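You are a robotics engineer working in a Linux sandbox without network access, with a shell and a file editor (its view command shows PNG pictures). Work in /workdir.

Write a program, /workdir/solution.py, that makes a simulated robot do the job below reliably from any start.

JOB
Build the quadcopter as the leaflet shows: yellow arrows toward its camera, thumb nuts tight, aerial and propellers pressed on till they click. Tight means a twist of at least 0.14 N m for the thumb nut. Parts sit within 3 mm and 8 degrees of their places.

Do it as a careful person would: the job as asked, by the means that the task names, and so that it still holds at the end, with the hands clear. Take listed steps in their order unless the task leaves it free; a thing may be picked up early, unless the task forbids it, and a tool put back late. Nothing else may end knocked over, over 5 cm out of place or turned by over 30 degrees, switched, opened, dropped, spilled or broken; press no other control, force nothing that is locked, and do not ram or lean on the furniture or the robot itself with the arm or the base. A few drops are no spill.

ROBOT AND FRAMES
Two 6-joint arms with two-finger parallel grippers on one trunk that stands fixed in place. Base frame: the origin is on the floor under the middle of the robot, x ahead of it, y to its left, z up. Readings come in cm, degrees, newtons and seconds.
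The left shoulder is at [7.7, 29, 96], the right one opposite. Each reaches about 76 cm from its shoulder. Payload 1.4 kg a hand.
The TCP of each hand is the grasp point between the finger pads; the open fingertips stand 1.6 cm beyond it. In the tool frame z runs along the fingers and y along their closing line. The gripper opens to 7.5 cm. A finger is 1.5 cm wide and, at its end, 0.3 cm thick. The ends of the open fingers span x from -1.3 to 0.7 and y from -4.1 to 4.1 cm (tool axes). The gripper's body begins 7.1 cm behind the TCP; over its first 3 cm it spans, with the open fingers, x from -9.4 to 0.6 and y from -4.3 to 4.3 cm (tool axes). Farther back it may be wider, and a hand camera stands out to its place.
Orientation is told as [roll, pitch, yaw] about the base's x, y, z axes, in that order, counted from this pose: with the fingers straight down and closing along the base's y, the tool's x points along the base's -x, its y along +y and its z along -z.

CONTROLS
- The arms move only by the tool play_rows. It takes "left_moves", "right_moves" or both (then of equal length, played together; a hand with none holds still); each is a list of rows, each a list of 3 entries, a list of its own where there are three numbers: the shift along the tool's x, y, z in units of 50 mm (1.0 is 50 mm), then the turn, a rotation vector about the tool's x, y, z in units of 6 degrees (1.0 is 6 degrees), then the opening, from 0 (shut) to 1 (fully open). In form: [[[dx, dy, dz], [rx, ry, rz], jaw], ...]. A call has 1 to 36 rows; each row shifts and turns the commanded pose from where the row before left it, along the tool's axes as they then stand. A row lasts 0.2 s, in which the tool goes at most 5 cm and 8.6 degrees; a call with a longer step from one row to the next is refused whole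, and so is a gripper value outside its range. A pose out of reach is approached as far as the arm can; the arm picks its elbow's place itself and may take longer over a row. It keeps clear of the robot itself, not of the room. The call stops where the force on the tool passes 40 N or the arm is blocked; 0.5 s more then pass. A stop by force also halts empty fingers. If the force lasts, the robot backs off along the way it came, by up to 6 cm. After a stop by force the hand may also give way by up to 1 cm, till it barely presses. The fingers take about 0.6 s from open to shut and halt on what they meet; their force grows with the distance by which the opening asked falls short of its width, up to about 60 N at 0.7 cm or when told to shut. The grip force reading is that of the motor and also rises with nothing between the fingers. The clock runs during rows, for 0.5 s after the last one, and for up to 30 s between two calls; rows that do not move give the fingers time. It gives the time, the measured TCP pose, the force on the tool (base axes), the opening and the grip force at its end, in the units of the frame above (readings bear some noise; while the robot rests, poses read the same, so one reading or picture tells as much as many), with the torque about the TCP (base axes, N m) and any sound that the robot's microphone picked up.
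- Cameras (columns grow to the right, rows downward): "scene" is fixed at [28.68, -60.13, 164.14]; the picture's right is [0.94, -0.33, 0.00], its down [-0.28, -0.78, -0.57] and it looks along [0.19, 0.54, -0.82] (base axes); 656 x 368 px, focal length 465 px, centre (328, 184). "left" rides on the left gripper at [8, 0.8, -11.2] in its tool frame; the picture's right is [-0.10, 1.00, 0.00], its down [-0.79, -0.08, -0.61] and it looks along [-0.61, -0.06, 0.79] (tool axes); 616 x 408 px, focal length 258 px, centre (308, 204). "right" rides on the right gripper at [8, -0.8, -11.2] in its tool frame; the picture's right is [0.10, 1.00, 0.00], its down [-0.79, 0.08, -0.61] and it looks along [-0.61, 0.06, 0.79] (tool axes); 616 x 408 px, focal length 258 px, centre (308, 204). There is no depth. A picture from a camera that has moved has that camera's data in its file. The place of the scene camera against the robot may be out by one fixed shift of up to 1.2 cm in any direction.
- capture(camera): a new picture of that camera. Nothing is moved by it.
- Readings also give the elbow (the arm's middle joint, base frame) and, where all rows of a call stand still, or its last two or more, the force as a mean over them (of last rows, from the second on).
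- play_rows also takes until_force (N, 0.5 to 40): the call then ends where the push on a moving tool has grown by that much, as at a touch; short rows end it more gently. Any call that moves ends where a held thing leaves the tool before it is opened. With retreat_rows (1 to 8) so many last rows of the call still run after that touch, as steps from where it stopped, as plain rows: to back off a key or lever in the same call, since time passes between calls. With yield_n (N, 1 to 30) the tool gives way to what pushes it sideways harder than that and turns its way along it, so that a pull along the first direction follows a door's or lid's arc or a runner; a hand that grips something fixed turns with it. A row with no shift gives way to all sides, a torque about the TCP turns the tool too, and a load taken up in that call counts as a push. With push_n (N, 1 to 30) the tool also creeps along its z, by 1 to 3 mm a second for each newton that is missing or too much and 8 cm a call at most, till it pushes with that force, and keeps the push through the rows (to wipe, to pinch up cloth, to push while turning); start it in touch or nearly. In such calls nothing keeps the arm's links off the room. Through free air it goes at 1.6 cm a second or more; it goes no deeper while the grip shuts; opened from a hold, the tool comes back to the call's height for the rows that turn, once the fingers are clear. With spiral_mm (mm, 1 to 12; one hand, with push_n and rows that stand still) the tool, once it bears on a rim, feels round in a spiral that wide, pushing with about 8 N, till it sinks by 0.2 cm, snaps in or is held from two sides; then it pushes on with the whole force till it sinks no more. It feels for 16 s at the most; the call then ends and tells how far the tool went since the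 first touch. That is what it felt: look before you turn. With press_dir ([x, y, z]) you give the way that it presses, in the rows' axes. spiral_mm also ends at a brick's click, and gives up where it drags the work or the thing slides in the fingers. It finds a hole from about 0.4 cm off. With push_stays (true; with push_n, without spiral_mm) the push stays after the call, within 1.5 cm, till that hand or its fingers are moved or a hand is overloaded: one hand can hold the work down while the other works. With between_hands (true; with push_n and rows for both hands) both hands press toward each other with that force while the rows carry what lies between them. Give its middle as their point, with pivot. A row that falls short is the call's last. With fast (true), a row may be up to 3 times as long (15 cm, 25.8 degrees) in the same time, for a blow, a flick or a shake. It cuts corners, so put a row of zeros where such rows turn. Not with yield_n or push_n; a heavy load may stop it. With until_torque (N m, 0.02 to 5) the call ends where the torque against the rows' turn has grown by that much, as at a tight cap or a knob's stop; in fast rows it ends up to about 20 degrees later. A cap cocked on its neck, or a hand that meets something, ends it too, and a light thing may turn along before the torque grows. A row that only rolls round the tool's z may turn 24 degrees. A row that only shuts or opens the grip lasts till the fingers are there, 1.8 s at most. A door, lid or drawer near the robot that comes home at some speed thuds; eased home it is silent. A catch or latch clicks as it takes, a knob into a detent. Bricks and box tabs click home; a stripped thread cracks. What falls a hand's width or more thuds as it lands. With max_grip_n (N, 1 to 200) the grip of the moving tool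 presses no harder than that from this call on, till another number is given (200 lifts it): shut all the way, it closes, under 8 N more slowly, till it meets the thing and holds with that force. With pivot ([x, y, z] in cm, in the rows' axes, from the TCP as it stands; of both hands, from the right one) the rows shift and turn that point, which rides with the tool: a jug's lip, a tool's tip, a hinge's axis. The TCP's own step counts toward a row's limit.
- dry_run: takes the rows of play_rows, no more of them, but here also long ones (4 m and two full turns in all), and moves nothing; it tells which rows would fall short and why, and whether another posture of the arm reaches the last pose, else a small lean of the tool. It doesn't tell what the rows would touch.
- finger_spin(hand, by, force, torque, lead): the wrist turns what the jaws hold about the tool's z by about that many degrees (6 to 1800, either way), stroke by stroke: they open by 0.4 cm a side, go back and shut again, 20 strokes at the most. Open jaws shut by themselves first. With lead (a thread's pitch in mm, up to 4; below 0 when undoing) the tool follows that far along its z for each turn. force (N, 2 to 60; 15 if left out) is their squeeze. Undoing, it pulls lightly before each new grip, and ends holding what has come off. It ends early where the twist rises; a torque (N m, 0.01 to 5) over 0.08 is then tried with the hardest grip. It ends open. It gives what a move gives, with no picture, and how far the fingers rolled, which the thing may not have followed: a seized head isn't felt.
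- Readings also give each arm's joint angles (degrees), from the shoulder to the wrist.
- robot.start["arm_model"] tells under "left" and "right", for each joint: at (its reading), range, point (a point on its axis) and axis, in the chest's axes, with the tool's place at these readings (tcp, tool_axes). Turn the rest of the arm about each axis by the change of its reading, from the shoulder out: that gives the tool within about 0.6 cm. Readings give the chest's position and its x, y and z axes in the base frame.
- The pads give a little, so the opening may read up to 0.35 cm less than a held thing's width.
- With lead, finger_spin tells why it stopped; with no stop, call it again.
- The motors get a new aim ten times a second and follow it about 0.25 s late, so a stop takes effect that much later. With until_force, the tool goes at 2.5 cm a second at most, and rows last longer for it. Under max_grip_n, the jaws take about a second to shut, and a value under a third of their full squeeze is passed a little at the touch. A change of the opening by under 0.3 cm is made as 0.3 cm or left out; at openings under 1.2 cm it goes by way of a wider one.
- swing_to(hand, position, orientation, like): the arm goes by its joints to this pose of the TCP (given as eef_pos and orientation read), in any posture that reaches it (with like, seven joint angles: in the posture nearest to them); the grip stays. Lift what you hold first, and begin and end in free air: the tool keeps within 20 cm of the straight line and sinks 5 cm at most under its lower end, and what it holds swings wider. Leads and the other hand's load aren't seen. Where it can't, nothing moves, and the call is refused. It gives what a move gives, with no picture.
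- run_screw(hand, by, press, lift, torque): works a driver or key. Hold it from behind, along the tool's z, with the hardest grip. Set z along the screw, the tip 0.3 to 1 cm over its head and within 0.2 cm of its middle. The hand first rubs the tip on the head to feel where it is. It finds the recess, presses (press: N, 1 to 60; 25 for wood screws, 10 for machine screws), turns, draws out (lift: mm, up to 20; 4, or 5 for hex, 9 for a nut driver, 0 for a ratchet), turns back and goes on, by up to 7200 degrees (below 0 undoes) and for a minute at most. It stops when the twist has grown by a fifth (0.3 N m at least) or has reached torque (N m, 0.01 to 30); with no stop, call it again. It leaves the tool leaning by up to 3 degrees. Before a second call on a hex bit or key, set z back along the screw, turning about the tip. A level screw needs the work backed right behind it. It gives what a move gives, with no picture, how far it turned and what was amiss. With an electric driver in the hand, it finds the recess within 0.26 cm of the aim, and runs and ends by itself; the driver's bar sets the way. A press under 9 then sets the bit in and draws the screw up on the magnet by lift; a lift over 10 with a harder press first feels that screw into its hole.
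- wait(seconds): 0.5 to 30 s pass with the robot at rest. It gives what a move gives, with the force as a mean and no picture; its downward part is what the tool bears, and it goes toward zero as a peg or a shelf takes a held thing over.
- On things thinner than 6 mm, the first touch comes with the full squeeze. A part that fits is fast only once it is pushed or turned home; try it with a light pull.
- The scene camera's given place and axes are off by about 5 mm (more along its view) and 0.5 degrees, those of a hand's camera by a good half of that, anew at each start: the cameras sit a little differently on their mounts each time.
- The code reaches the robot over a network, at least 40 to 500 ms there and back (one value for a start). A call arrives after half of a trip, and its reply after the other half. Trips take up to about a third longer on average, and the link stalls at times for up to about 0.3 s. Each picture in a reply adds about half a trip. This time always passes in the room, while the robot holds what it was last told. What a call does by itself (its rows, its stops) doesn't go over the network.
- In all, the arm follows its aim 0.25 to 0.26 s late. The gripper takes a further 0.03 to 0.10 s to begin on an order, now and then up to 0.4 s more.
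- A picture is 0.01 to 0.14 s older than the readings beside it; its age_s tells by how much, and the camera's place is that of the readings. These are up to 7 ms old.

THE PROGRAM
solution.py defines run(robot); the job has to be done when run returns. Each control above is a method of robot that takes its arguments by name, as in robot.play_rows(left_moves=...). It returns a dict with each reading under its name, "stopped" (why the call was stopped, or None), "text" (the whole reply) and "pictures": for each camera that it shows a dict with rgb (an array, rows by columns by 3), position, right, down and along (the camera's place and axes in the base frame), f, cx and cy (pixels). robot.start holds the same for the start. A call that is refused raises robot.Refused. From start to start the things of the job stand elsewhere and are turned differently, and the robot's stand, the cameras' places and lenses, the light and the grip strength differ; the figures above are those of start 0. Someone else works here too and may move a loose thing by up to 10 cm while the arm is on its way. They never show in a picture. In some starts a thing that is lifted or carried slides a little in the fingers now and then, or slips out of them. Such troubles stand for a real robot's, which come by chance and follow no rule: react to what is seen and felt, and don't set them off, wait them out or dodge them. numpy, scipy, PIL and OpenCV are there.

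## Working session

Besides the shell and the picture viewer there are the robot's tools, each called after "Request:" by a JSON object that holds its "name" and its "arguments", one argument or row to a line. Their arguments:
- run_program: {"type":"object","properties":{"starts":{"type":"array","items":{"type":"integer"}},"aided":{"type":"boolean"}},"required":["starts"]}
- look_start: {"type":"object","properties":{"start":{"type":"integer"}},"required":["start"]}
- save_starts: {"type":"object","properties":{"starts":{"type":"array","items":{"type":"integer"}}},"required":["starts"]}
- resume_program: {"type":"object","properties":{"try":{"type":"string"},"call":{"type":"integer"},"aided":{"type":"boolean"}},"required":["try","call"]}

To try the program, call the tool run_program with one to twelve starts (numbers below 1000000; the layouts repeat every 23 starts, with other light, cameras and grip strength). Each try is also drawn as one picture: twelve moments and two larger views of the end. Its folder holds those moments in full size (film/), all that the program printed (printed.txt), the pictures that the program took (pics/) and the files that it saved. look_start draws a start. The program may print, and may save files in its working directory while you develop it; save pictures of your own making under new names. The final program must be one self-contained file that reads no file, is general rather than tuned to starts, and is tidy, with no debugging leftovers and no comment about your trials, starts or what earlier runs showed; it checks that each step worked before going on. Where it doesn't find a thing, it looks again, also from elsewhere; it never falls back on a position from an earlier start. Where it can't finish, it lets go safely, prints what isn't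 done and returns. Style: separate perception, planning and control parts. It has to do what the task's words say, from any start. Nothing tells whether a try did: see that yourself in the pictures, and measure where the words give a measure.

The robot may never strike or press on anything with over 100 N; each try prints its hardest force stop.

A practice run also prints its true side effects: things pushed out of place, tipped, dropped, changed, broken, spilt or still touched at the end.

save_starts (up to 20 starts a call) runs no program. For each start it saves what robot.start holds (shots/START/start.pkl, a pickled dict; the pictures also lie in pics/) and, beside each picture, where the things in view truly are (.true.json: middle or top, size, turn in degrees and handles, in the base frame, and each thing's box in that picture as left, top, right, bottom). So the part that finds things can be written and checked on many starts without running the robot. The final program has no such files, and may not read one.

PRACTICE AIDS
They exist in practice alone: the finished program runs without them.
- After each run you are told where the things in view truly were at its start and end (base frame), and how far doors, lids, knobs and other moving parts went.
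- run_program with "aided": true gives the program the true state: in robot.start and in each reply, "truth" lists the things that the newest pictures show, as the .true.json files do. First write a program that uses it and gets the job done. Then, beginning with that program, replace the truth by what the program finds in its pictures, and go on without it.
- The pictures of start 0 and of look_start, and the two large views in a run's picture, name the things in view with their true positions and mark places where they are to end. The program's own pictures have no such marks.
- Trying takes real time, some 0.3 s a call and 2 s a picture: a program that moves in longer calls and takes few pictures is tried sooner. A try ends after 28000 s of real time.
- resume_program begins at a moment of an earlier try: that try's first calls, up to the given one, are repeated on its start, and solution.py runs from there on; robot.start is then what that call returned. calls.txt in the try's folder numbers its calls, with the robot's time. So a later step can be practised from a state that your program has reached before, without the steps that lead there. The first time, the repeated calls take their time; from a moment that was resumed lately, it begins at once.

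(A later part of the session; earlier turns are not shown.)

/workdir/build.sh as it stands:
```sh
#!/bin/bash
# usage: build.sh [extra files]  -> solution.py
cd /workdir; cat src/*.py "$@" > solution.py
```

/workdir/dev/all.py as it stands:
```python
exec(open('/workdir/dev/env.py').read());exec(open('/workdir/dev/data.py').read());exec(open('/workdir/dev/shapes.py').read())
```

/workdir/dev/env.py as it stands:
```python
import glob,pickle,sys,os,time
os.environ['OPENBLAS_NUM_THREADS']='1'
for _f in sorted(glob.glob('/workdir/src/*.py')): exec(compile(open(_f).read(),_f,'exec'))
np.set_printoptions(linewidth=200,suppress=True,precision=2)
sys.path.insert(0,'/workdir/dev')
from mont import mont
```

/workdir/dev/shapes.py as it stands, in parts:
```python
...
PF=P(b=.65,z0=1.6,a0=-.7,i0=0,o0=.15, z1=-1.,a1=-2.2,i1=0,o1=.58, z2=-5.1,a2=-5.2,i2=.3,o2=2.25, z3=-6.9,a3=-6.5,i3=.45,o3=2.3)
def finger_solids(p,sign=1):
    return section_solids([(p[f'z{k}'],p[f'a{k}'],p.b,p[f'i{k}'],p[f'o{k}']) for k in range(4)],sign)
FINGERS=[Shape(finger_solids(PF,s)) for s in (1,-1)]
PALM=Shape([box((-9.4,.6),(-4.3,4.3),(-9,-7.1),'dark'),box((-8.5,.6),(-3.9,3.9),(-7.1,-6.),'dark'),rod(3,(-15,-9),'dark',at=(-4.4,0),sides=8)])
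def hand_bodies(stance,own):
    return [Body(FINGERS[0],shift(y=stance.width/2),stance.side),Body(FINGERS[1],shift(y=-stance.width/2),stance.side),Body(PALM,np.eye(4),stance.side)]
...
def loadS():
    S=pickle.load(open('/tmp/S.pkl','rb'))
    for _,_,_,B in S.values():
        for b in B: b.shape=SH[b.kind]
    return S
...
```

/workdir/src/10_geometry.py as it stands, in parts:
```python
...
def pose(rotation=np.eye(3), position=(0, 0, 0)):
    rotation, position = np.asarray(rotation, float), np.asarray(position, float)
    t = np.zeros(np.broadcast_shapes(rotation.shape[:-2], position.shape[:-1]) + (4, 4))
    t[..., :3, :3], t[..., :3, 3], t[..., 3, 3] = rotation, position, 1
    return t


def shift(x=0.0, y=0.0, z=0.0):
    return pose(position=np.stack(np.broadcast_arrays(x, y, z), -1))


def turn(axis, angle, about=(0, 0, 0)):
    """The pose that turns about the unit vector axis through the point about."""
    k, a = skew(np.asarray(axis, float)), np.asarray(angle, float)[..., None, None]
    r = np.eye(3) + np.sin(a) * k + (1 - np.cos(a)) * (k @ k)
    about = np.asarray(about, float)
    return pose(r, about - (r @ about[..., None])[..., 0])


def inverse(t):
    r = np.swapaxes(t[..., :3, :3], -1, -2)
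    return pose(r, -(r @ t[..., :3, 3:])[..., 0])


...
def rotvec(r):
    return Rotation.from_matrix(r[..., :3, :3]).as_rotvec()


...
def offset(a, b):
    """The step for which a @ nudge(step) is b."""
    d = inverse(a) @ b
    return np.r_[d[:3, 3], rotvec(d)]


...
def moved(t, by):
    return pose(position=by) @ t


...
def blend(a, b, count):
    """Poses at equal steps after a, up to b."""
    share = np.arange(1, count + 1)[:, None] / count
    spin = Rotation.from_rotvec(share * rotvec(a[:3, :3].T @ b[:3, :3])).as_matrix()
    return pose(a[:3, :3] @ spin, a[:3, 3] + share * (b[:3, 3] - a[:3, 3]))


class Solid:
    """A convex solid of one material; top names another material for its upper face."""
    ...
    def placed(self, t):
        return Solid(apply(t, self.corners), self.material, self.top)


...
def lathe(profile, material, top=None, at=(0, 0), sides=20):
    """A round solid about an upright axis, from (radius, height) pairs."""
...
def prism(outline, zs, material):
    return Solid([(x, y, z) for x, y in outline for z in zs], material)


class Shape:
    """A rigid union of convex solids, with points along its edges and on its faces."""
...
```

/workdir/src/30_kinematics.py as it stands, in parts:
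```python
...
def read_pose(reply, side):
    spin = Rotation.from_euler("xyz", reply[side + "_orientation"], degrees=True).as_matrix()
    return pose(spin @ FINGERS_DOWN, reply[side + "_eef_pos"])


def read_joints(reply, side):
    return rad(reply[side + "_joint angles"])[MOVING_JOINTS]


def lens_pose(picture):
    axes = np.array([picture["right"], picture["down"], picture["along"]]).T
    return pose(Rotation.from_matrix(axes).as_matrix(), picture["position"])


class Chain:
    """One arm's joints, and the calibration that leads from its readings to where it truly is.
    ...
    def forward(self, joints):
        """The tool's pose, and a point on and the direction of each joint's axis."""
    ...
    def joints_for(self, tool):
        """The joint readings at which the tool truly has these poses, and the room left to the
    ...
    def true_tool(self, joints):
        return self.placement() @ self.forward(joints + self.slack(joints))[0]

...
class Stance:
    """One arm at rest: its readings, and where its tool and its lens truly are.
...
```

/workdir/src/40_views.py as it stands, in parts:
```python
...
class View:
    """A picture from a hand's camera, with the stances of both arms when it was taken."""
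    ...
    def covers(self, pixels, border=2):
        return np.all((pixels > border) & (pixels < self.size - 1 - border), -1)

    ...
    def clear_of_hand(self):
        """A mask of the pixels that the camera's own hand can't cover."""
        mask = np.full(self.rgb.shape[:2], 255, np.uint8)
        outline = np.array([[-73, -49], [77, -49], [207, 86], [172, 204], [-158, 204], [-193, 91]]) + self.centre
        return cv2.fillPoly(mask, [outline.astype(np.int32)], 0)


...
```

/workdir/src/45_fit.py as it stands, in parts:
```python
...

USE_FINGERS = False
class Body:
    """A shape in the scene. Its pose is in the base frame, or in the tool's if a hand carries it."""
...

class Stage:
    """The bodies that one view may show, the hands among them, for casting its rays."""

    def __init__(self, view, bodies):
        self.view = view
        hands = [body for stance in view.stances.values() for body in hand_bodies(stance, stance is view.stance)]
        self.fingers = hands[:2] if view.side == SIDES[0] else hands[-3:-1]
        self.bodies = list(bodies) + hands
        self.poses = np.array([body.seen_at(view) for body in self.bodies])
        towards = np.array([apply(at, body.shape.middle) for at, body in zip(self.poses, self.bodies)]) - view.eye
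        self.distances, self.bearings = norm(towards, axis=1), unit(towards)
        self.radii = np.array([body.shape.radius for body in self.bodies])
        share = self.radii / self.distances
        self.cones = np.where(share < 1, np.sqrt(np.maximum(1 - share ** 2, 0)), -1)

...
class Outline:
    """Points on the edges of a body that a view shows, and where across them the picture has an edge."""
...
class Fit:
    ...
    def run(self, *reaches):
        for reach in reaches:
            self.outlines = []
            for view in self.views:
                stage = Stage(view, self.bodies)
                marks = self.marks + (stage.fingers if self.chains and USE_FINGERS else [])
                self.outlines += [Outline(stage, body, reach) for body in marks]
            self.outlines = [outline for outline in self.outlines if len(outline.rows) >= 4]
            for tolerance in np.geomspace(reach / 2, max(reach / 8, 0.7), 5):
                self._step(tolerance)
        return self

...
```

View /tmp/m.png

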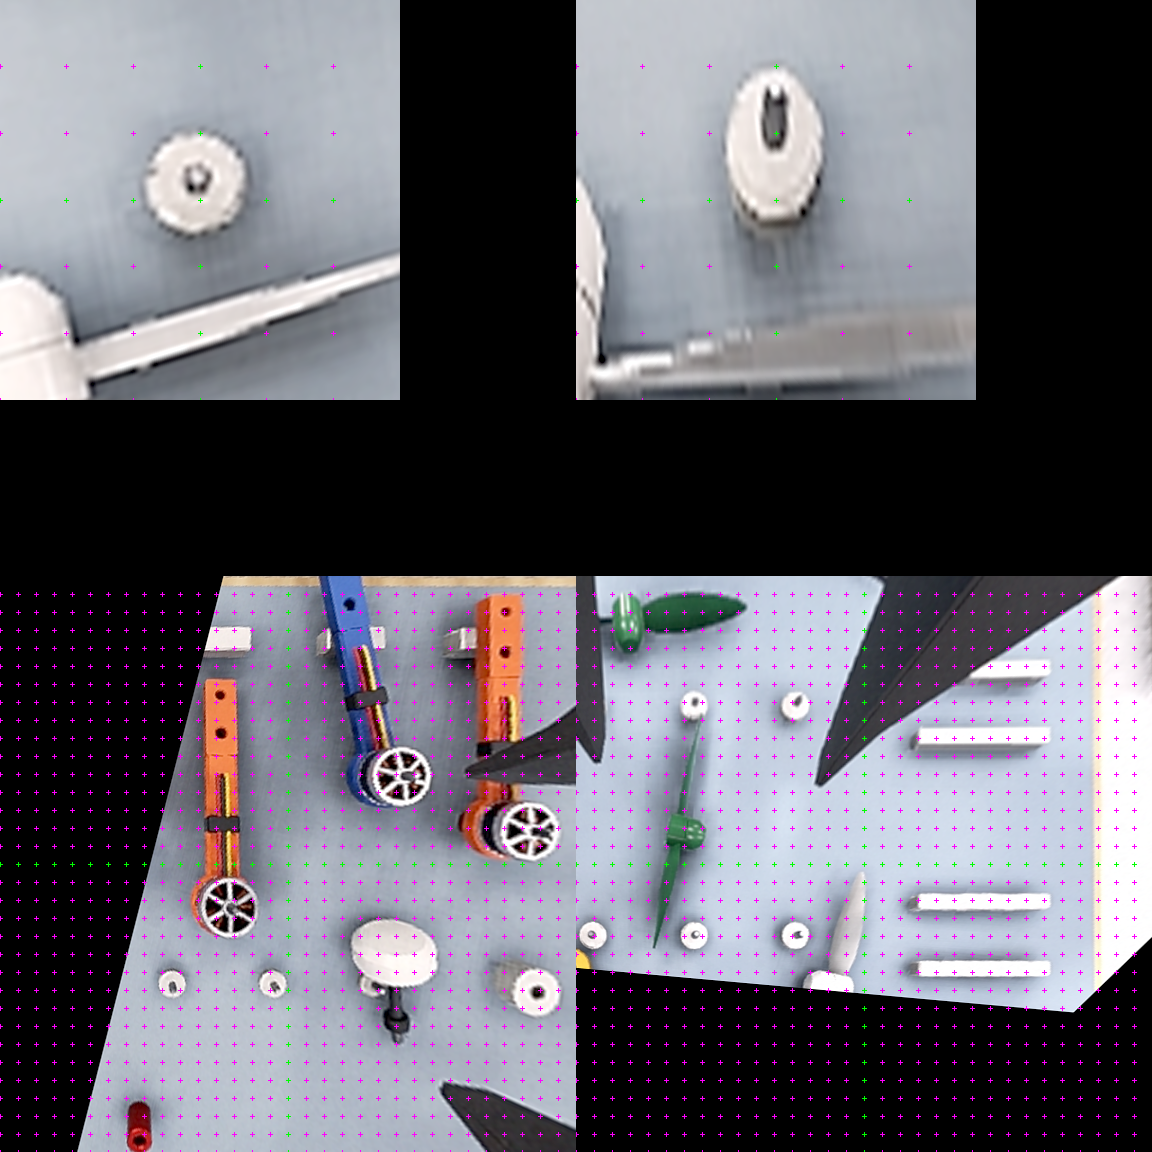

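```bash
cd /workdir; cat > src/20_parts.py <<'E'


# =========================================================================================== parts

# Each material's colour relative to the mat's: hue and its spread, range of saturation, range of lightness.
COLOURS = {"mat": (0, 0, (0, 0), (0.55, 1.25)), "white": (40, 10, (0.09, 0.17), (0.5, 1.8)),
           "dark": (10, 60, (0, 0.1), (0, 0.52)), "red": (0, 5, (0.6, 2), (0.08, 0.85)),
           "orange": (20, 5, (0.7, 1.6), (0.2, 1.25)), "yellow": (52, 9, (0.4, 1.2), (0.2, 1.5)),
           "green": (143, 12, (0.25, 0.9), (0.08, 0.8)), "blue": (223, 8, (0.4, 1.2), (0.12, 1.1))}
MATERIALS = [*COLOURS, "mixed"]
MAT, WHITE, MIXED = (MATERIALS.index(name) for name in ("mat", "white", "mixed"))
MAT_TOP = 75.0
CORNERS = [(1, 1), (1, -1), (-1, -1), (-1, 1)]

POST_PITCH, POST_TOP = 3.0, 4.57
ARM_THICK, BOARD_THICK, SPACER_TALL, NUT_TALL = 0.95, 0.24, 2.1, 1.1
MOTOR_OUT, BELL_TOP, SHAFT_TOP = 8.82, 2.36, 3.22
SOCKET_BACK, SOCKET_TOP, AERIAL_PIN = 1.2, 2.8, 1.1


def hole(height, at=(0, 0), material="dark"):
    """The mouth of a bore, as a spot on the face that it opens in."""
    return rod(0.3, (height - 0.01, height + 0.01), material, at=at, sides=10)


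def board_solids(material):
    outline = [(a * x, b * y) for a, b in CORNERS for x, y in ((4.11, 3.82), (3.82, 4.11))]
    holes = [hole(BOARD_THICK, (a * POST_PITCH, b * POST_PITCH), "mixed") for a, b in CORNERS]
    return [prism(outline, (0, BOARD_THICK), material)] + holes


def arrow(tail, tip, half_width, height):
    return prism([(tail, -half_width), (tail, half_width), (tip, 0)], (height - 0.01, height + 0.01), "yellow")


def base_solids():
    """Origin: the middle of the plate's top; x points to the camera."""
    solids = [box((-4.1, 4.1), (-4.1, 4.1), (-0.2, 0), "dark"), box((-3.9, 4.5), (-2.27, 2.27), (-1.6, -0.2), "mixed"),
              box((4.48, 6.31), (-0.95, 0.95), (0.15, 1.97), "yellow"),
              rod(0.6, (6.31, 7.16), "dark", sides=12).placed(shift(z=1.15) @ turn(Y, np.pi / 2))]
    for a, b in CORNERS:
        post = (a * POST_PITCH, b * POST_PITCH)
        solids += [rod(0.24, (0, 3.2), "dark", at=post, sides=8),
                   lathe([(0.24, 3.2), (0.24, POST_TOP - 0.1), (0.17, POST_TOP)], "mixed", at=post, sides=8),
                   lathe([(0.19, 0), (0.19, 0.65), (0.1, 0.9)], "mixed", at=(a * 1.55, b * 1.55), sides=8)]
    return solids


def arm_solids(colour):
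    """Origin: the lower mouth of the hole for the post; x points to the motor."""
    motor = (MOTOR_OUT, 0)
    return [box((-2.92, 1.12), (-0.81, 0.81), (0, ARM_THICK), colour), box((1.12, MOTOR_OUT), (-0.78, 0.78), (0, 0.85), colour),
            box((2.2, 7.5), (-0.34, 0.34), (0.85, 1.1), "mixed"), box((4.43, 5.21), (-0.81, 0.81), (-0.05, 1.13), "dark"),
            rod(1.59, (0, 0.78), colour, at=motor), rod(1.36, (0.78, BELL_TOP), "mixed", at=motor),
            rod(0.27, (BELL_TOP, SHAFT_TOP), "mixed", at=motor, sides=8),
            lathe([(0.7, -1.65), (0.85, 0)], "dark", at=motor, sides=12),
            hole(ARM_THICK, material="mixed"), hole(ARM_THICK, (-2.06, 0), "mixed")]


def power_board_solids():
    """Origin: the middle of the underside; x points along the arrow."""
    capacitors = [rod(0.45, (BOARD_THICK, 1.66), "dark", "white", at=(-3.07, y), sides=12) for y in (-0.7, 0.7)]
    heat_sink = box((-1.68, 1.68), (-1.61, 1.61), (BOARD_THICK, 1.43), "mixed")
    return board_solids("green") + capacitors + [heat_sink, arrow(2.65, 3.92, 0.78, BOARD_THICK)]


def deck_solids():
    """Origin: the middle of the underside; x points along the arrow."""
    block = Solid([(a * (2.5 - inset), b * (1.5 - inset), z) for a, b in CORNERS
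                   for inset, z in ((0, BOARD_THICK), (0, 1.48), (0.2, 1.68))], "dark")
    socket = rod(0.76, (1.68, SOCKET_TOP), "mixed", "white", at=(-SOCKET_BACK, 0), sides=16)
    return board_solids("dark") + [block, socket, hole(SOCKET_TOP, (-SOCKET_BACK, 0)), arrow(0.78, 2.29, 1.07, 1.68)]


def ring_solids(radius, height, material):
    """Origin: the middle of the underside."""
    return [rod(radius, (0, height), material), hole(0), hole(height)]


def aerial_solids():
    """Origin: the tip of the pin; z points to the head."""
    return [lathe([(0.15, 0), (0.27, 0.2), (0.27, AERIAL_PIN)], "mixed", sides=8), rod(0.62, (AERIAL_PIN, 1.8), "dark", sides=12),
            rod(0.3, (1.8, 5.29), "dark", sides=8), lathe([(1.9, 5.29), (1.9, 6.37), (1.52, 6.78)], "white")]


def propeller_solids(colour, pitch):
    """Origin: the mouth of the bore; x runs along the blades."""
    a = np.arange(14) * 2 * np.pi / 14
    rim = np.c_[3.2 * np.cos(a), 0.85 * np.sin(a), 0 * a]
    blade = Solid(np.vstack([rim, [(1.6 * u, 0, 0.11 * v) for u, v in CORNERS]]), colour)
    blade = blade.placed(shift(3.13, 0, 0.54) @ turn(X, pitch))
    hub = lathe([(0.785, 0), (0.785, 1.25), (0.65, 1.75), (0.4, 2.0)], colour, sides=12)
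    return [hub, hole(0), blade, blade.placed(turn(Z, np.pi))]


def finger_solids(side):
    """In the tool's axes, with the jaws shut. Each section is (z, least x, inner y, outer y)."""
    sections = [(1.55, -0.55, 0, 0.22), (-0.9, -2.4, 0, 0.6), (-5.2, -6.6, 0.35, 2.33), (-6.9, -8, 0.45, 2.3)]
    rings = [[(x, side * y, z) for x in (least, 0.6) for y in (inner, outer)] for z, least, inner, outer in sections]
    return [Solid(a + b, "dark") for a, b in zip(rings, rings[1:])]


FINGERS = [Shape(finger_solids(side)) for side in (1, -1)]
PALM = Shape([box((-9.4, 0.6), (-4.3, 4.3), (-9, -7.1), "dark"), box((-8.5, 0.6), (-3.9, 3.9), (-7.1, -6), "dark"),
              rod(3, (-15, -9), "dark", at=(-4.4, 0), sides=8)])
E
python3 - <<'E'
s=open('/workdir/src/45_fit.py').read()
s=s.replace("USE_FINGERS = False\n","")
s=s.replace("""                marks = self.marks + (stage.fingers if self.chains and USE_FINGERS else [])
                self.outlines += [Outline(stage, body, reach) for body in marks]""","""                self.outlines += [Outline(stage, body, reach) for body in self.marks]""")
s=s.replace("""        hands = [body for stance in view.stances.values() for body in hand_bodies(stance, stance is view.stance)]
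        self.fingers = hands[:2] if view.side == SIDES[0] else hands[-3:-1]
        self.bodies = list(bodies) + hands""","""        self.bodies = list(bodies) + [body for stance in view.stances.values() for body in hand_bodies(stance)]""")
s=s.replace('''class Stage:''','''def hand_bodies(stance):
    fingers = [Body(shape, shift(y=side * stance.width / 2), stance.side) for shape, side in zip(FINGERS, (1, -1))]
    return fingers + [Body(PALM, np.eye(4), stance.side)]


class Stage:''')
open('/workdir/src/45_fit.py','w').write(s)
s=open('/workdir/dev/shapes.py').read()
s=s.replace("def hand_bodies(stance,own):","def old_hand_bodies(stance,own):").replace("def finger_solids(p,","def pfinger_solids(p,").replace("Shape(finger_solids(PF,s))","Shape(pfinger_solids(PF,s))")
for k in ('base','arm','deck','aerial'): s=s.replace(k+'_solids','p'+k+'_solids')
open('/workdir/dev/shapes.py','w').write(s)
E
cat > /tmp/a.py <<'E'
exec(open('/workdir/dev/all.py').read())
S=loadS();st,ch,V,B=S[0];c=Chain(st,'left')
def toolpose(x,y,z,h,t,s): return shift(x,y,z)@turn(Z,rad(h))@turn(Y,-rad(t))@pose(FINGERS_DOWN)@turn(Z,rad(s))
cands=[(x,y,z,h,t,s) for x in (36,42,48,54,60) for y in range(-8,56,8) for z in (88,92) for h in(-30,0,30) for t in(-10,0,15,30) for s in(-90,-45,0,45,90) if t or not h]
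T=np.array([toolpose(*a) for a in cands]);q,room=c.joints_for(T);ok=room>2.5
cands=[a for a,o in zip(cands,ok) if o];T=T[ok];q=q[ok];print(len(T))
G=np.stack(np.meshgrid(np.arange(33,79,2.),np.arange(-55,56,2.),[76.],indexing='ij'),-1).reshape(-1,3)
v=V[0];mask=v.clear_of_hand()>0
def info(t,G):
    L=t@c.mount;loc=(G-L[:3,3])@L[:3,:3];uv=v.centre+258*loc[:,:2]/np.maximum(loc[:,2:],.5)
    ok=v.covers(uv,12)&(loc[:,2]>1);u=np.clip(uv,0,v.size-1).astype(int);ok&=mask[u[:,1],u[:,0]]
    r=G-L[:3,3];d=norm(r,axis=1);r=r/d[:,None];el=-r[:,2]
    w=ok*(25/d)**2*np.clip((el-.3)/.4,0,1)
    return (w[:,None,None]*(np.eye(3)-r[:,:,None]*r[:,None])).astype(np.float32)
F=np.diag([1,-1,1.]).astype(np.float32);idx=np.arange(len(G)).reshape(23,-1)[:,::-1].ravel()
I=np.array([info(t,G) for t in T]);I=I+F@I[:,idx]@F
ch_=[];cur=np.tile(np.eye(3,dtype=np.float32)*.05,(len(G),1,1))
def cost(M):
    a,b,cc,d,e,f=M[...,0,0],M[...,1,1],M[...,2,2],M[...,0,1],M[...,0,2],M[...,1,2]
    m0,m1,m2=b*cc-f*f,a*cc-e*e,a*b-d*d;det=a*m0-d*(d*cc-f*e)+e*(d*f-b*e)
    return (m0+m1+m2)/det
for n in range(12):
    k=cost(cur+I).mean(1).argmin();ch_.append(k);cur=cur+I[k]
for it in range(2):
  for n in range(12):
    cur=cur-I[ch_[n]];k=cost(cur+I).mean(1).argmin();ch_[n]=k;cur=cur+I[k]
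for k in ch_: print(cands[k],np.degrees(q[k]).round())
print(np.sqrt(cost(cur)).reshape(23,-1)[::2,26::2].round(1))
print(sum((np.trace(I[k],axis1=1,axis2=2)>.3).astype(int) for k in ch_).reshape(23,-1)[::2,26::2])
E
python3 /tmp/a.py
```

```text
1941
(36, 0, 92, 0, 15, 0) [ 45.  31.  77.  61. 101.  44.]
(54, 24, 92, 0, 15, 0) [ 7. 47. 51. 67. 92.  7.]
(36, 48, 88, -30, 30, 0) [-38.  13. 113.  41.  62. -65.]
(48, 48, 88, 0, 0, 90) [ -18.   40.   72.   67.   90. -108.]
(60, 24, 92, -30, 15, 90) [   9.   48.   52.   66.   85. -110.]
(42, 32, 88, 30, 15, 0) [ -3.  19. 105.  43.  97.  26.]
(54, 8, 92, -30, 15, 90) [ 29.  46.  55.  63.  90. -91.]
(60, 40, 92, -30, 30, 45) [-12.  44.  59.  53.  70. -83.]
(42, 24, 88, 0, -10, 0) [ 8. 43. 70. 76. 89.  8.]
(60, 32, 92, 30, 30, 0) [  0.  48.  52.  53. 105.  27.]
(48, 0, 92, -30, 15, 90) [ 41.  45.  56.  63.  93. -79.]
(54, 48, 88, -30, 15, 45) [-19.  48.  59.  63.  79. -93.]
[[1.4 1.3 1.3 1.4 1.4 1.6 1.6 1.5 1.7 2.9 2.5 1.2 1.3 1.9 2.1]
 [1.4 1.2 1.3 1.2 1.2 1.3 1.3 1.4 1.5 1.3 1.3 1.2 1.1 1.2 2. ]
 [1.3 1.2 1.3 1.3 1.2 1.3 1.2 1.2 1.1 1.2 1.3 1.3 1.1 1.1 1.4]
 [1.3 1.2 1.4 1.3 1.4 1.3 1.3 1.3 1.4 1.3 1.1 1.3 1.2 1.2 1.5]
 [1.4 1.4 1.4 1.8 1.4 1.4 1.4 1.4 1.4 1.4 1.5 1.5 1.5 1.5 1.5]
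 [1.2 1.3 1.5 1.6 1.6 1.5 1.7 1.3 1.5 1.5 1.5 1.6 1.4 1.7 1.4]
 [1.4 1.3 1.5 1.7 1.6 1.8 1.6 1.4 1.5 1.5 1.8 1.6 1.3 1.3 1.6]
 [1.5 1.5 1.4 1.6 2.  1.6 1.6 1.7 1.5 1.6 1.6 1.4 1.5 1.5 1.6]
 [1.6 1.8 1.6 1.5 1.5 1.7 1.6 1.8 1.5 1.5 1.5 1.5 1.6 1.6 1.8]
 [1.9 1.9 1.7 1.6 1.6 1.6 1.7 2.  1.8 1.8 1.7 1.6 1.8 1.8 2. ]
 [1.7 1.7 1.8 1.8 1.7 1.7 1.9 2.4 2.  2.  2.1 1.8 2.  2.3 2.5]
 [2.3 1.9 2.2 2.1 1.8 1.9 1.9 2.5 2.2 2.2 2.2 2.3 3.  3.2 3.2]]
[[3 3 4 4 4 3 4 5 4 2 2 4 3 2 2]
 [3 3 4 4 4 4 4 5 5 5 4 4 5 4 2]
 [3 3 3 4 5 4 5 6 7 6 4 4 5 5 3]
 [3 3 3 4 4 4 4 4 4 5 6 4 5 5 3]
 [3 3 3 3 4 4 4 4 4 4 3 3 4 4 4]
 [4 3 4 4 4 4 4 5 4 4 4 3 4 4 5]
 [4 4 4 4 4 4 4 5 4 4 3 3 5 6 5]
 [3 3 4 4 3 4 4 4 5 4 3 4 4 5 5]
 [3 2 3 4 5 4 5 4 5 4 4 4 4 5 5]
 [2 2 3 4 4 4 5 3 4 3 4 5 4 4 4]
 [3 3 3 3 4 4 4 3 3 3 3 5 4 3 2]
 [2 2 2 2 4 4 3 1 3 3 4 4 2 1 1]]
```

```bash
cd /workdir; python3 - <<'E'
import pickle,numpy as np,glob,cv2
for s in range(0,23,3):
    st=pickle.load(open(f'shots/{s}/start.pkl','rb'));print(s,st['left_eef_pos'],st['right_eef_pos'],st['left_orientation'],st['chest position'])
print(list(st.keys()))
L=pickle.load(open('runs/004_start0/log.pkl','rb'))
for d in L[2:5]: print([k for k in d], d['text'][:1500] if 'clock' in d else '')
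print(sorted(glob.glob('runs/004_start0/pics/*'))[:8])
E
head -20 runs/004_start0/calls.txt | cut -c1-200; cat dev/xlib.py; df -h /workdir | tail -1
```

```text
0 [31.04, 12.37, 100.34] [26.04, -46.02, 100.21] [-0.6, -0.3, -0.1] [0.01, 0.0, 95.99]
3 [28.34, 42.9, 97.11] [23.33, -49.19, 97.31] [0.7, 0.1, 0.0] [-0.01, 0.02, 96.02]
6 [28.17, 43.25, 97.1] [32.74, -22.16, 97.38] [0.7, -0.1, 0.1] [0.0, -0.02, 95.99]
9 [28.33, 43.6, 97.18] [34.13, -19.68, 97.34] [0.8, 0.0, 0.2] [0.01, 0.0, 96.0]
12 [25.04, 47.61, 97.33] [32.18, -9.28, 97.35] [0.7, 0.0, 0.0] [-0.01, -0.01, 95.99]
15 [34.09, 27.06, 97.39] [29.18, -40.9, 99.73] [0.2, -0.1, 0.0] [-0.0, -0.0, 95.99]
18 [25.65, 46.49, 101.81] [26.63, -46.05, 97.28] [0.8, 0.0, 0.0] [0.01, 0.01, 95.99]
21 [29.12, 41.7, 99.57] [32.05, -23.03, 100.24] [0.7, 0.0, 0.1] [-0.01, 0.0, 96.0]
['stopped', 'text', 'clock', 'left_eef_pos', 'left_orientation', 'left_ft_force', 'left_moment', 'left_width', 'left_gripper_force', 'left_joint angles', 'left_elbow', 'right_eef_pos', 'right_orientation', 'right_ft_force', 'right_moment', 'right_width', 'right_gripper_force', 'right_joint angles', 'right_elbow', 'chest position', 'chest axes', 'pictures', 'arm_model']
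['stopped', 'text', 'clock', 'left_eef_pos', 'left_orientation', 'left_ft_force', 'left_moment', 'left_width', 'left_gripper_force', 'left_joint angles', 'left_elbow', 'right_eef_pos', 'right_orientation', 'right_ft_force', 'right_moment', 'right_width', 'right_gripper_force', 'right_joint angles', 'right_elbow', "left joints allow a turn about the tool's z of", 'chest position', 'chest axes', 'truth', 'pictures'] clock: 2.0
left_eef_pos: [49.94, 15.21, 98.04]
left_orientation: [0.0, -35.2, -18.5]
left_ft_force: [-1.8, 0.7, -1.6]
left_moment: [0.02, 0.0, 0.04]
left_width: 7.49
left_gripper_force: 0.1
left_joint angles: [18.6, 19.8, 0.0, 85.4, 39.6, 90.1, 0.1]
left_elbow: [16.41, 26.5, 120.81]
right_eef_pos: [26.03, -46.03, 100.21]
right_orientation: [-0.6, -0.3, 0.0]
right_ft_force: [0.6, 1.1, -0.1]
right_moment: [0.0, 0.01, 0.04]
right_width: 7.49
right_gripper_force: 0.0
right_joint angles: [-33.1, 4.0, 0.0, 95.4, 80.1, 90.3, -33.1]
right_elbow: [9.2, -32.11, 122.3]
left joints allow a turn about the tool's z of: [120.0, -120.0]
chest position: [0.01, 0.0, 95.99]
chest axes: [[1.0, 0.0, 0.0], [0.0, 1.0, 0.0], [0.0, 0.0, 1.0]]
['stopped', 'text', 'taken', 'truth', 'pictures'] 
['stopped', 'text', 'clock', 'left_eef_pos', 'left_orientation', 'left_ft_force', 'left_moment', 'left_width', 'left_gripper_force', 'left_joint angles', 'left_elbow', 'right_eef_pos', 'right_orientation', 'right_ft_force', 'right_moment', 'right_width', 'right_gripper_force', 'right_joint angles', 'right_elbow', "left joints allow a turn about the tool's z of", 'chest position', 'chest axes', 'truth', 'pictures'] clock: 4.6
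left_eef_pos: [70.48, 13.69, 99.28]
left_orientation: [-0.8, -56.9, 0.2]
left_ft_force: [1.0, -0.5, -0.5]
left_moment: [-0.01, -0.01, -0.05]
left_width: 7.49
left_gripper_force: 0.1
left_joint angles: [16.9, 61.0, 0.0, 25.7, 37.4, 103.5, 9.5]
left_elbow: [30.01, 22.7, 108.8]
right_eef_pos: [26.03, -46.03, 100.21]
right_orientation: [-0.6, -0.3, 0.0]
right_ft_force: [0.3, -0.5, -0.2]
right_moment: [-0.01, 0.05, 0.03]
right_width: 7.49
right_gripper_force: 0.0
right_joint angles: [-33.1, 4.0, 0.0, 95.4, 80.1, 90.3, -33.1]
right_elbow: [9.2, -32.11, 122.3]
left joints allow a turn about the tool's z of: [130.0, -110.0]
chest position: [0.01, 0.0, 95.99]
chest axes: [[1.0, 0.0, 0.0], [0.0, 1.0, 0.0], [0.0, 0.0, 1.0]]
['runs/004_start0/pics/000_left.json', 'runs/004_start0/pics/000_left.png', 'runs/004_start0/pics/000_right.json', 'runs/004_start0/pics/000_right.png', 'runs/004_start0/pics/000_scene.json', 'runs/004_start0/pics/000_scene.png', 'runs/004_start0/pics/002_left.json', 'runs/004_start0/pics/002_left.png']
1 2.0 s play_rows
2 2.2 s capture
3 4.6 s play_rows
4 4.8 s capture
5 6.1 s play_rows
6 6.3 s capture
7 7.9 s play_rows
8 8.1 s capture
9 10.3 s play_rows
10 10.4 s capture
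11 11.9 s play_rows
12 12.0 s capture
13 14.2 s play_rows
14 14.3 s capture
15 16.5 s play_rows
16 16.7 s capture
17 20.1 s play_rows
18 22.2 s play_rows
19 22.4 s capture
20 24.5 s play_rows
import numpy as np, pickle, math
from scipy.spatial.transform import Rotation as Rot
DOWN=np.diag([-1.,1.,-1.])
def rpy2R(o): return Rot.from_euler('xyz',o,degrees=True).as_matrix()@DOWN
def R2rpy(R): return Rot.from_matrix(R@DOWN).as_euler('xyz',degrees=True)
LOG=[]
class Arm:
    def __init__(s,robot,side):
        s.r=robot; s.side=side; s.upd(robot.start); s.cp=s.p.copy(); s.cR=s.R.copy(); s.jaw=1.0
    def upd(s,d):
        s.d=d; s.p=np.array(d[s.side+'_eef_pos'],float); s.R=rpy2R(d[s.side+'_orientation'])
        LOG.append(d)
    def rows(s,p,R,jaw,step=3.,turn=7.,nmin=1):
        rv=Rot.from_matrix(s.cR.T@R).as_rotvec(degrees=True)
        n=max(nmin,math.ceil(np.linalg.norm(p-s.cp)/step),math.ceil(np.linalg.norm(rv)/turn))
        out=[];Rc=s.cR
        for i in range(n):
            out.append([list(Rc.T@(p-s.cp)/n/5),list(rv/n/6),jaw])
            Rc=Rc@Rot.from_rotvec(rv/n,degrees=True).as_matrix()
        return out
    def move(s,p,o,jaw=None,step=3.,turn=7.,nmin=1,show=True,**kw):
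        p=np.array(p,float);R=rpy2R(o) if np.ndim(o)==1 else o
        if jaw is not None: s.jaw=jaw
        rows=s.rows(p,R,s.jaw,step,turn,nmin)
        for i in range(0,len(rows),36):
            d=s.r.play_rows(**{s.side+'_moves':rows[i:i+36]},**kw)
        s.upd(d); s.cp=p; s.cR=R
        if show: print(s.side,'t',d['clock'],'cmd',p.round(2),R2rpy(R).round(1),'err',(s.p-p).round(2),Rot.from_matrix(s.R@R.T).as_rotvec(degrees=True).round(1),'F',d[s.side+'_ft_force'],'w',d[s.side+'_width'],d['stopped'],list(d.get('pictures',{})))
        return d
    def cap(s,c=None):
        d=s.r.capture(camera=c or s.side); LOG.append(d); return d
def dump(): pickle.dump(LOG,open('log.pkl','wb'))
def ray(pic,u,v):
    d=np.array(pic['along'])+np.array(pic['right'])*(u-pic['cx'])/pic['f']+np.array(pic['down'])*(v-pic['cy'])/pic['f']
    return d/np.linalg.norm(d)
def onplane(pic,u,v,z):
    d=ray(pic,u,v);o=np.array(pic['position']);return o+d*(z-o[2])/d[2]
def proj(pic,P):
    D=np.asarray(P,float)-np.array(pic['position']);w=D@np.array(pic['along'])
    return np.stack([pic['cx']+pic['f']*(D@np.array(pic['right']))/w,pic['cy']+pic['f']*(D@np.array(pic['down']))/w],-1)
def aim(side,p,tilt,spin=0.,head=None):
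    if head is None: head=math.degrees(math.atan2(p[1]-(30 if side=='left' else -30),p[0]-6))
    return Rot.from_euler('ZYZ',[head,-tilt,spin],degrees=True).as_matrix()@DOWN
/dev/vda        252G  2.0G   80G   3% /
```

```bash
cd /workdir; cat > src/70_control.py <<'E'


# ========================================================================================= control

class Hand:
    """One arm's newest readings, and the pose and opening that it was last told."""

    def __init__(self, start, side):
        self.side, self.chain, self.jaw = side, Chain(start, side), 1.0
        self.take(start)
        self.command = self.stance.read

    def take(self, reply):
        side = self.side
        self.stance = Stance(self.chain, read_pose(reply, side), read_joints(reply, side), reply[side + "_width"])
        self.force, self.moment = np.array(reply[side + "_ft_force"]), np.array(reply[side + "_moment"])

    def commands_for(self, route):
        """The poses to tell the arm so that its tool truly follows the route."""
        return self.chain.forward(self.chain.joints_for(route)[0])[0]


class Rig:
    """Sends rows to both hands, takes pictures and keeps the readings."""
    ROWS = 36

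    def __init__(self, robot):
        self.robot = robot
        self.hands = {side: Hand(robot.start, side) for side in SIDES}

    def play(self, moves, **options):
        """Plays lists of (commanded pose, jaw) for one hand or both; returns the last reply."""
        rows = {side: self._rows(self.hands[side], steps) for side, steps in moves.items()}
        count = max(map(len, rows.values()))
        for side, own in rows.items():
            own += [[[0, 0, 0], [0, 0, 0], own[-1][2]]] * (count - len(own))
        size = math.ceil(count / math.ceil(count / self.ROWS))
        for first in range(0, count, size):
            reply = self.robot.play_rows(**{side + "_moves": own[first:first + size] for side, own in rows.items()}, **options)
            for hand in self.hands.values():
                hand.take(reply)
        return reply

    @staticmethod
    def _rows(hand, steps):
        rows = []
        for target, jaw in steps:
            way = offset(hand.command, target)
            for command in blend(hand.command, target, max(1, math.ceil(max(norm(way[:3]) / 4.9, norm(way[3:]) / rad(8.5))))):
                step = offset(hand.command, command)
                rows.append([(step[:3] / 5).tolist(), (step[3:] / rad(6)).tolist(), float(jaw)])
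                hand.command, hand.jaw = command, jaw
        return rows

    def look(self, side):
        picture = self.robot.capture(camera=side)["pictures"][side]
        stances = {name: hand.stance for name, hand in self.hands.items()}
        chain = stances[side].chain
        stances[side] = Stance(chain, lens_pose(picture) @ inverse(chain.mount), stances[side].joints, stances[side].width)
        return View(picture, side, stances)
E
cat > src/60_plan.py <<'E'


# ======================================================================================== planning

def tool_pose(position, bearing, tilt, spin=0.0):
    """The fingers lean from straight down toward a bearing, and are then spun about their own axis."""
    return moved(turn(Z, bearing) @ turn(Y, -np.asarray(tilt)) @ pose(FINGERS_DOWN) @ turn(Z, spin), position)


def paced(route, speed=1.0):
    """Thins a dense route out to one pose a row, easing in and out."""
    shifts = norm(np.diff(route[:, :3, 3], axis=0), axis=1) / 4.0
    turns = norm(rotvec(inverse(route[:-1]) @ route[1:]), axis=1) / rad(8)
    effort = np.r_[0, np.cumsum(np.maximum(shifts, turns))] / speed
    count = math.ceil(effort[-1] + 1.5)
    rates = np.minimum(np.minimum(np.arange(1, count + 1), np.arange(count, 0, -1)) * 0.4, 1)
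    return route[np.minimum(np.searchsorted(effort, np.cumsum(rates) / rates.sum() * effort[-1]), len(route) - 1)]


def swing(chain, a, b, count=200):
    """The tool's poses while the joints turn evenly from one pose to another."""
    joints = chain.joints_for(np.array([a, b]))[0]
    return chain.true_tool(np.linspace(*joints, count))


# Left hand's stations for the survey: x, y, z, and bearing, tilt and spin in degrees.
SURVEY = [(60, 40, 92, -30, 30, 45), (54, 48, 88, -30, 15, 45), (48, 48, 88, 0, 0, 90), (36, 48, 88, -30, 30, 0),
          (42, 32, 88, 30, 15, -45), (60, 32, 92, 30, 30, 0), (54, 24, 92, 0, 15, 0), (42, 24, 88, 0, -10, 0),
          (36, 0, 92, 0, 15, 0), (48, 0, 92, -30, 15, 90), (54, 8, 92, -30, 15, 90), (60, 24, 92, -30, 15, 90)]


def survey_stations(side):
    """The right hand goes round the mirrored stations half a round later, which keeps the hands apart."""
    stations = np.array(SURVEY, float)
    if side == "right":
        stations = np.roll(stations * [1, -1, 1, -1, 1, -1], len(stations) // 2, axis=0)
    return tool_pose(stations[:, :3], *rad(stations[:, 3:].T))
E
cat > dev/rec.py <<'E'


import pickle, time, traceback
class Recorder:
    def __init__(self, robot):
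        self._r, self.start, self.Refused, self.log = robot, robot.start, robot.Refused, [("start", {}, self._light(robot.start))]
    def _light(self, d):
        d = dict(d)
        d["pictures"] = {k: {a: b for a, b in p.items() if a != "rgb"} for k, p in d.get("pictures", {}).items()}
        return d
    def __getattr__(self, name):
        def call(**kw):
            try:
                d = getattr(self._r, name)(**kw)
            except self.Refused as e:
                self.log.append((name, kw, {"refused": str(e)}))
                raise
            self.log.append((name, kw, self._light(d)))
            return d
        return call
    def dump(self):
        pickle.dump(self.log, open("log.pkl", "wb"))
E
cat > dev/x_survey.py <<'E'

def run(robot):
    robot = Recorder(robot)
    rig = Rig(robot)
    try:
        for k, targets in enumerate(zip(*[survey_stations(side) for side in SIDES])):
            moves = {}
            for hand, target in zip(rig.hands.values(), targets):
                commands = hand.commands_for(paced(swing(hand.chain, hand.stance.tool, target)))
                jaw = [1, .3, 0, .6][k % 4]
                moves[hand.side] = [(c, jaw) for c in commands] + [(commands[-1], jaw)]
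            d = rig.play(moves)
            if d["stopped"]: print(k, d["stopped"])
            for side in SIDES: rig.look(side)
    finally:
        robot.dump()
    print(d["clock"])
E
./build.sh dev/rec.py dev/x_survey.py; cat > /tmp/t.py <<'E'
exec(open('/workdir/solution.py').read())
class Fake:
    Refused=Exception
    def __init__(s): s.start=pickle.load(open('/workdir/shots/12/start.pkl','rb'))
    def play_rows(s,**k): print({a:len(b) for a,b in k.items()}); return s.start
    def capture(s,camera): return s.start
import os;os.chdir('/tmp');run(Fake())
st=Fake().start
for side in SIDES: print(Chain(st,side).joints_for(survey_stations(side))[1].round(1))
E
python3 /tmp/t.py
```

```text
{'left_moves': 13, 'right_moves': 13}
{'left_moves': 22, 'right_moves': 22}
{'left_moves': 22, 'right_moves': 22}
{'left_moves': 20, 'right_moves': 20}
{'left_moves': 31, 'right_moves': 31}
{'left_moves': 31, 'right_moves': 31}
{'left_moves': 27, 'right_moves': 27}
{'left_moves': 24, 'right_moves': 24}
{'left_moves': 22, 'right_moves': 22}
{'left_moves': 28, 'right_moves': 28}
{'left_moves': 32, 'right_moves': 32}
{'left_moves': 31, 'right_moves': 31}
0.0
[ 3.8  3.8  3.5 15.2 15.   2.6  2.5  4.   7.3  3.2  3.   2.5]
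[ 2.5  4.1  7.3  3.3  3.   2.5  3.8  3.8  3.5 15.2 15.   2.6]
```

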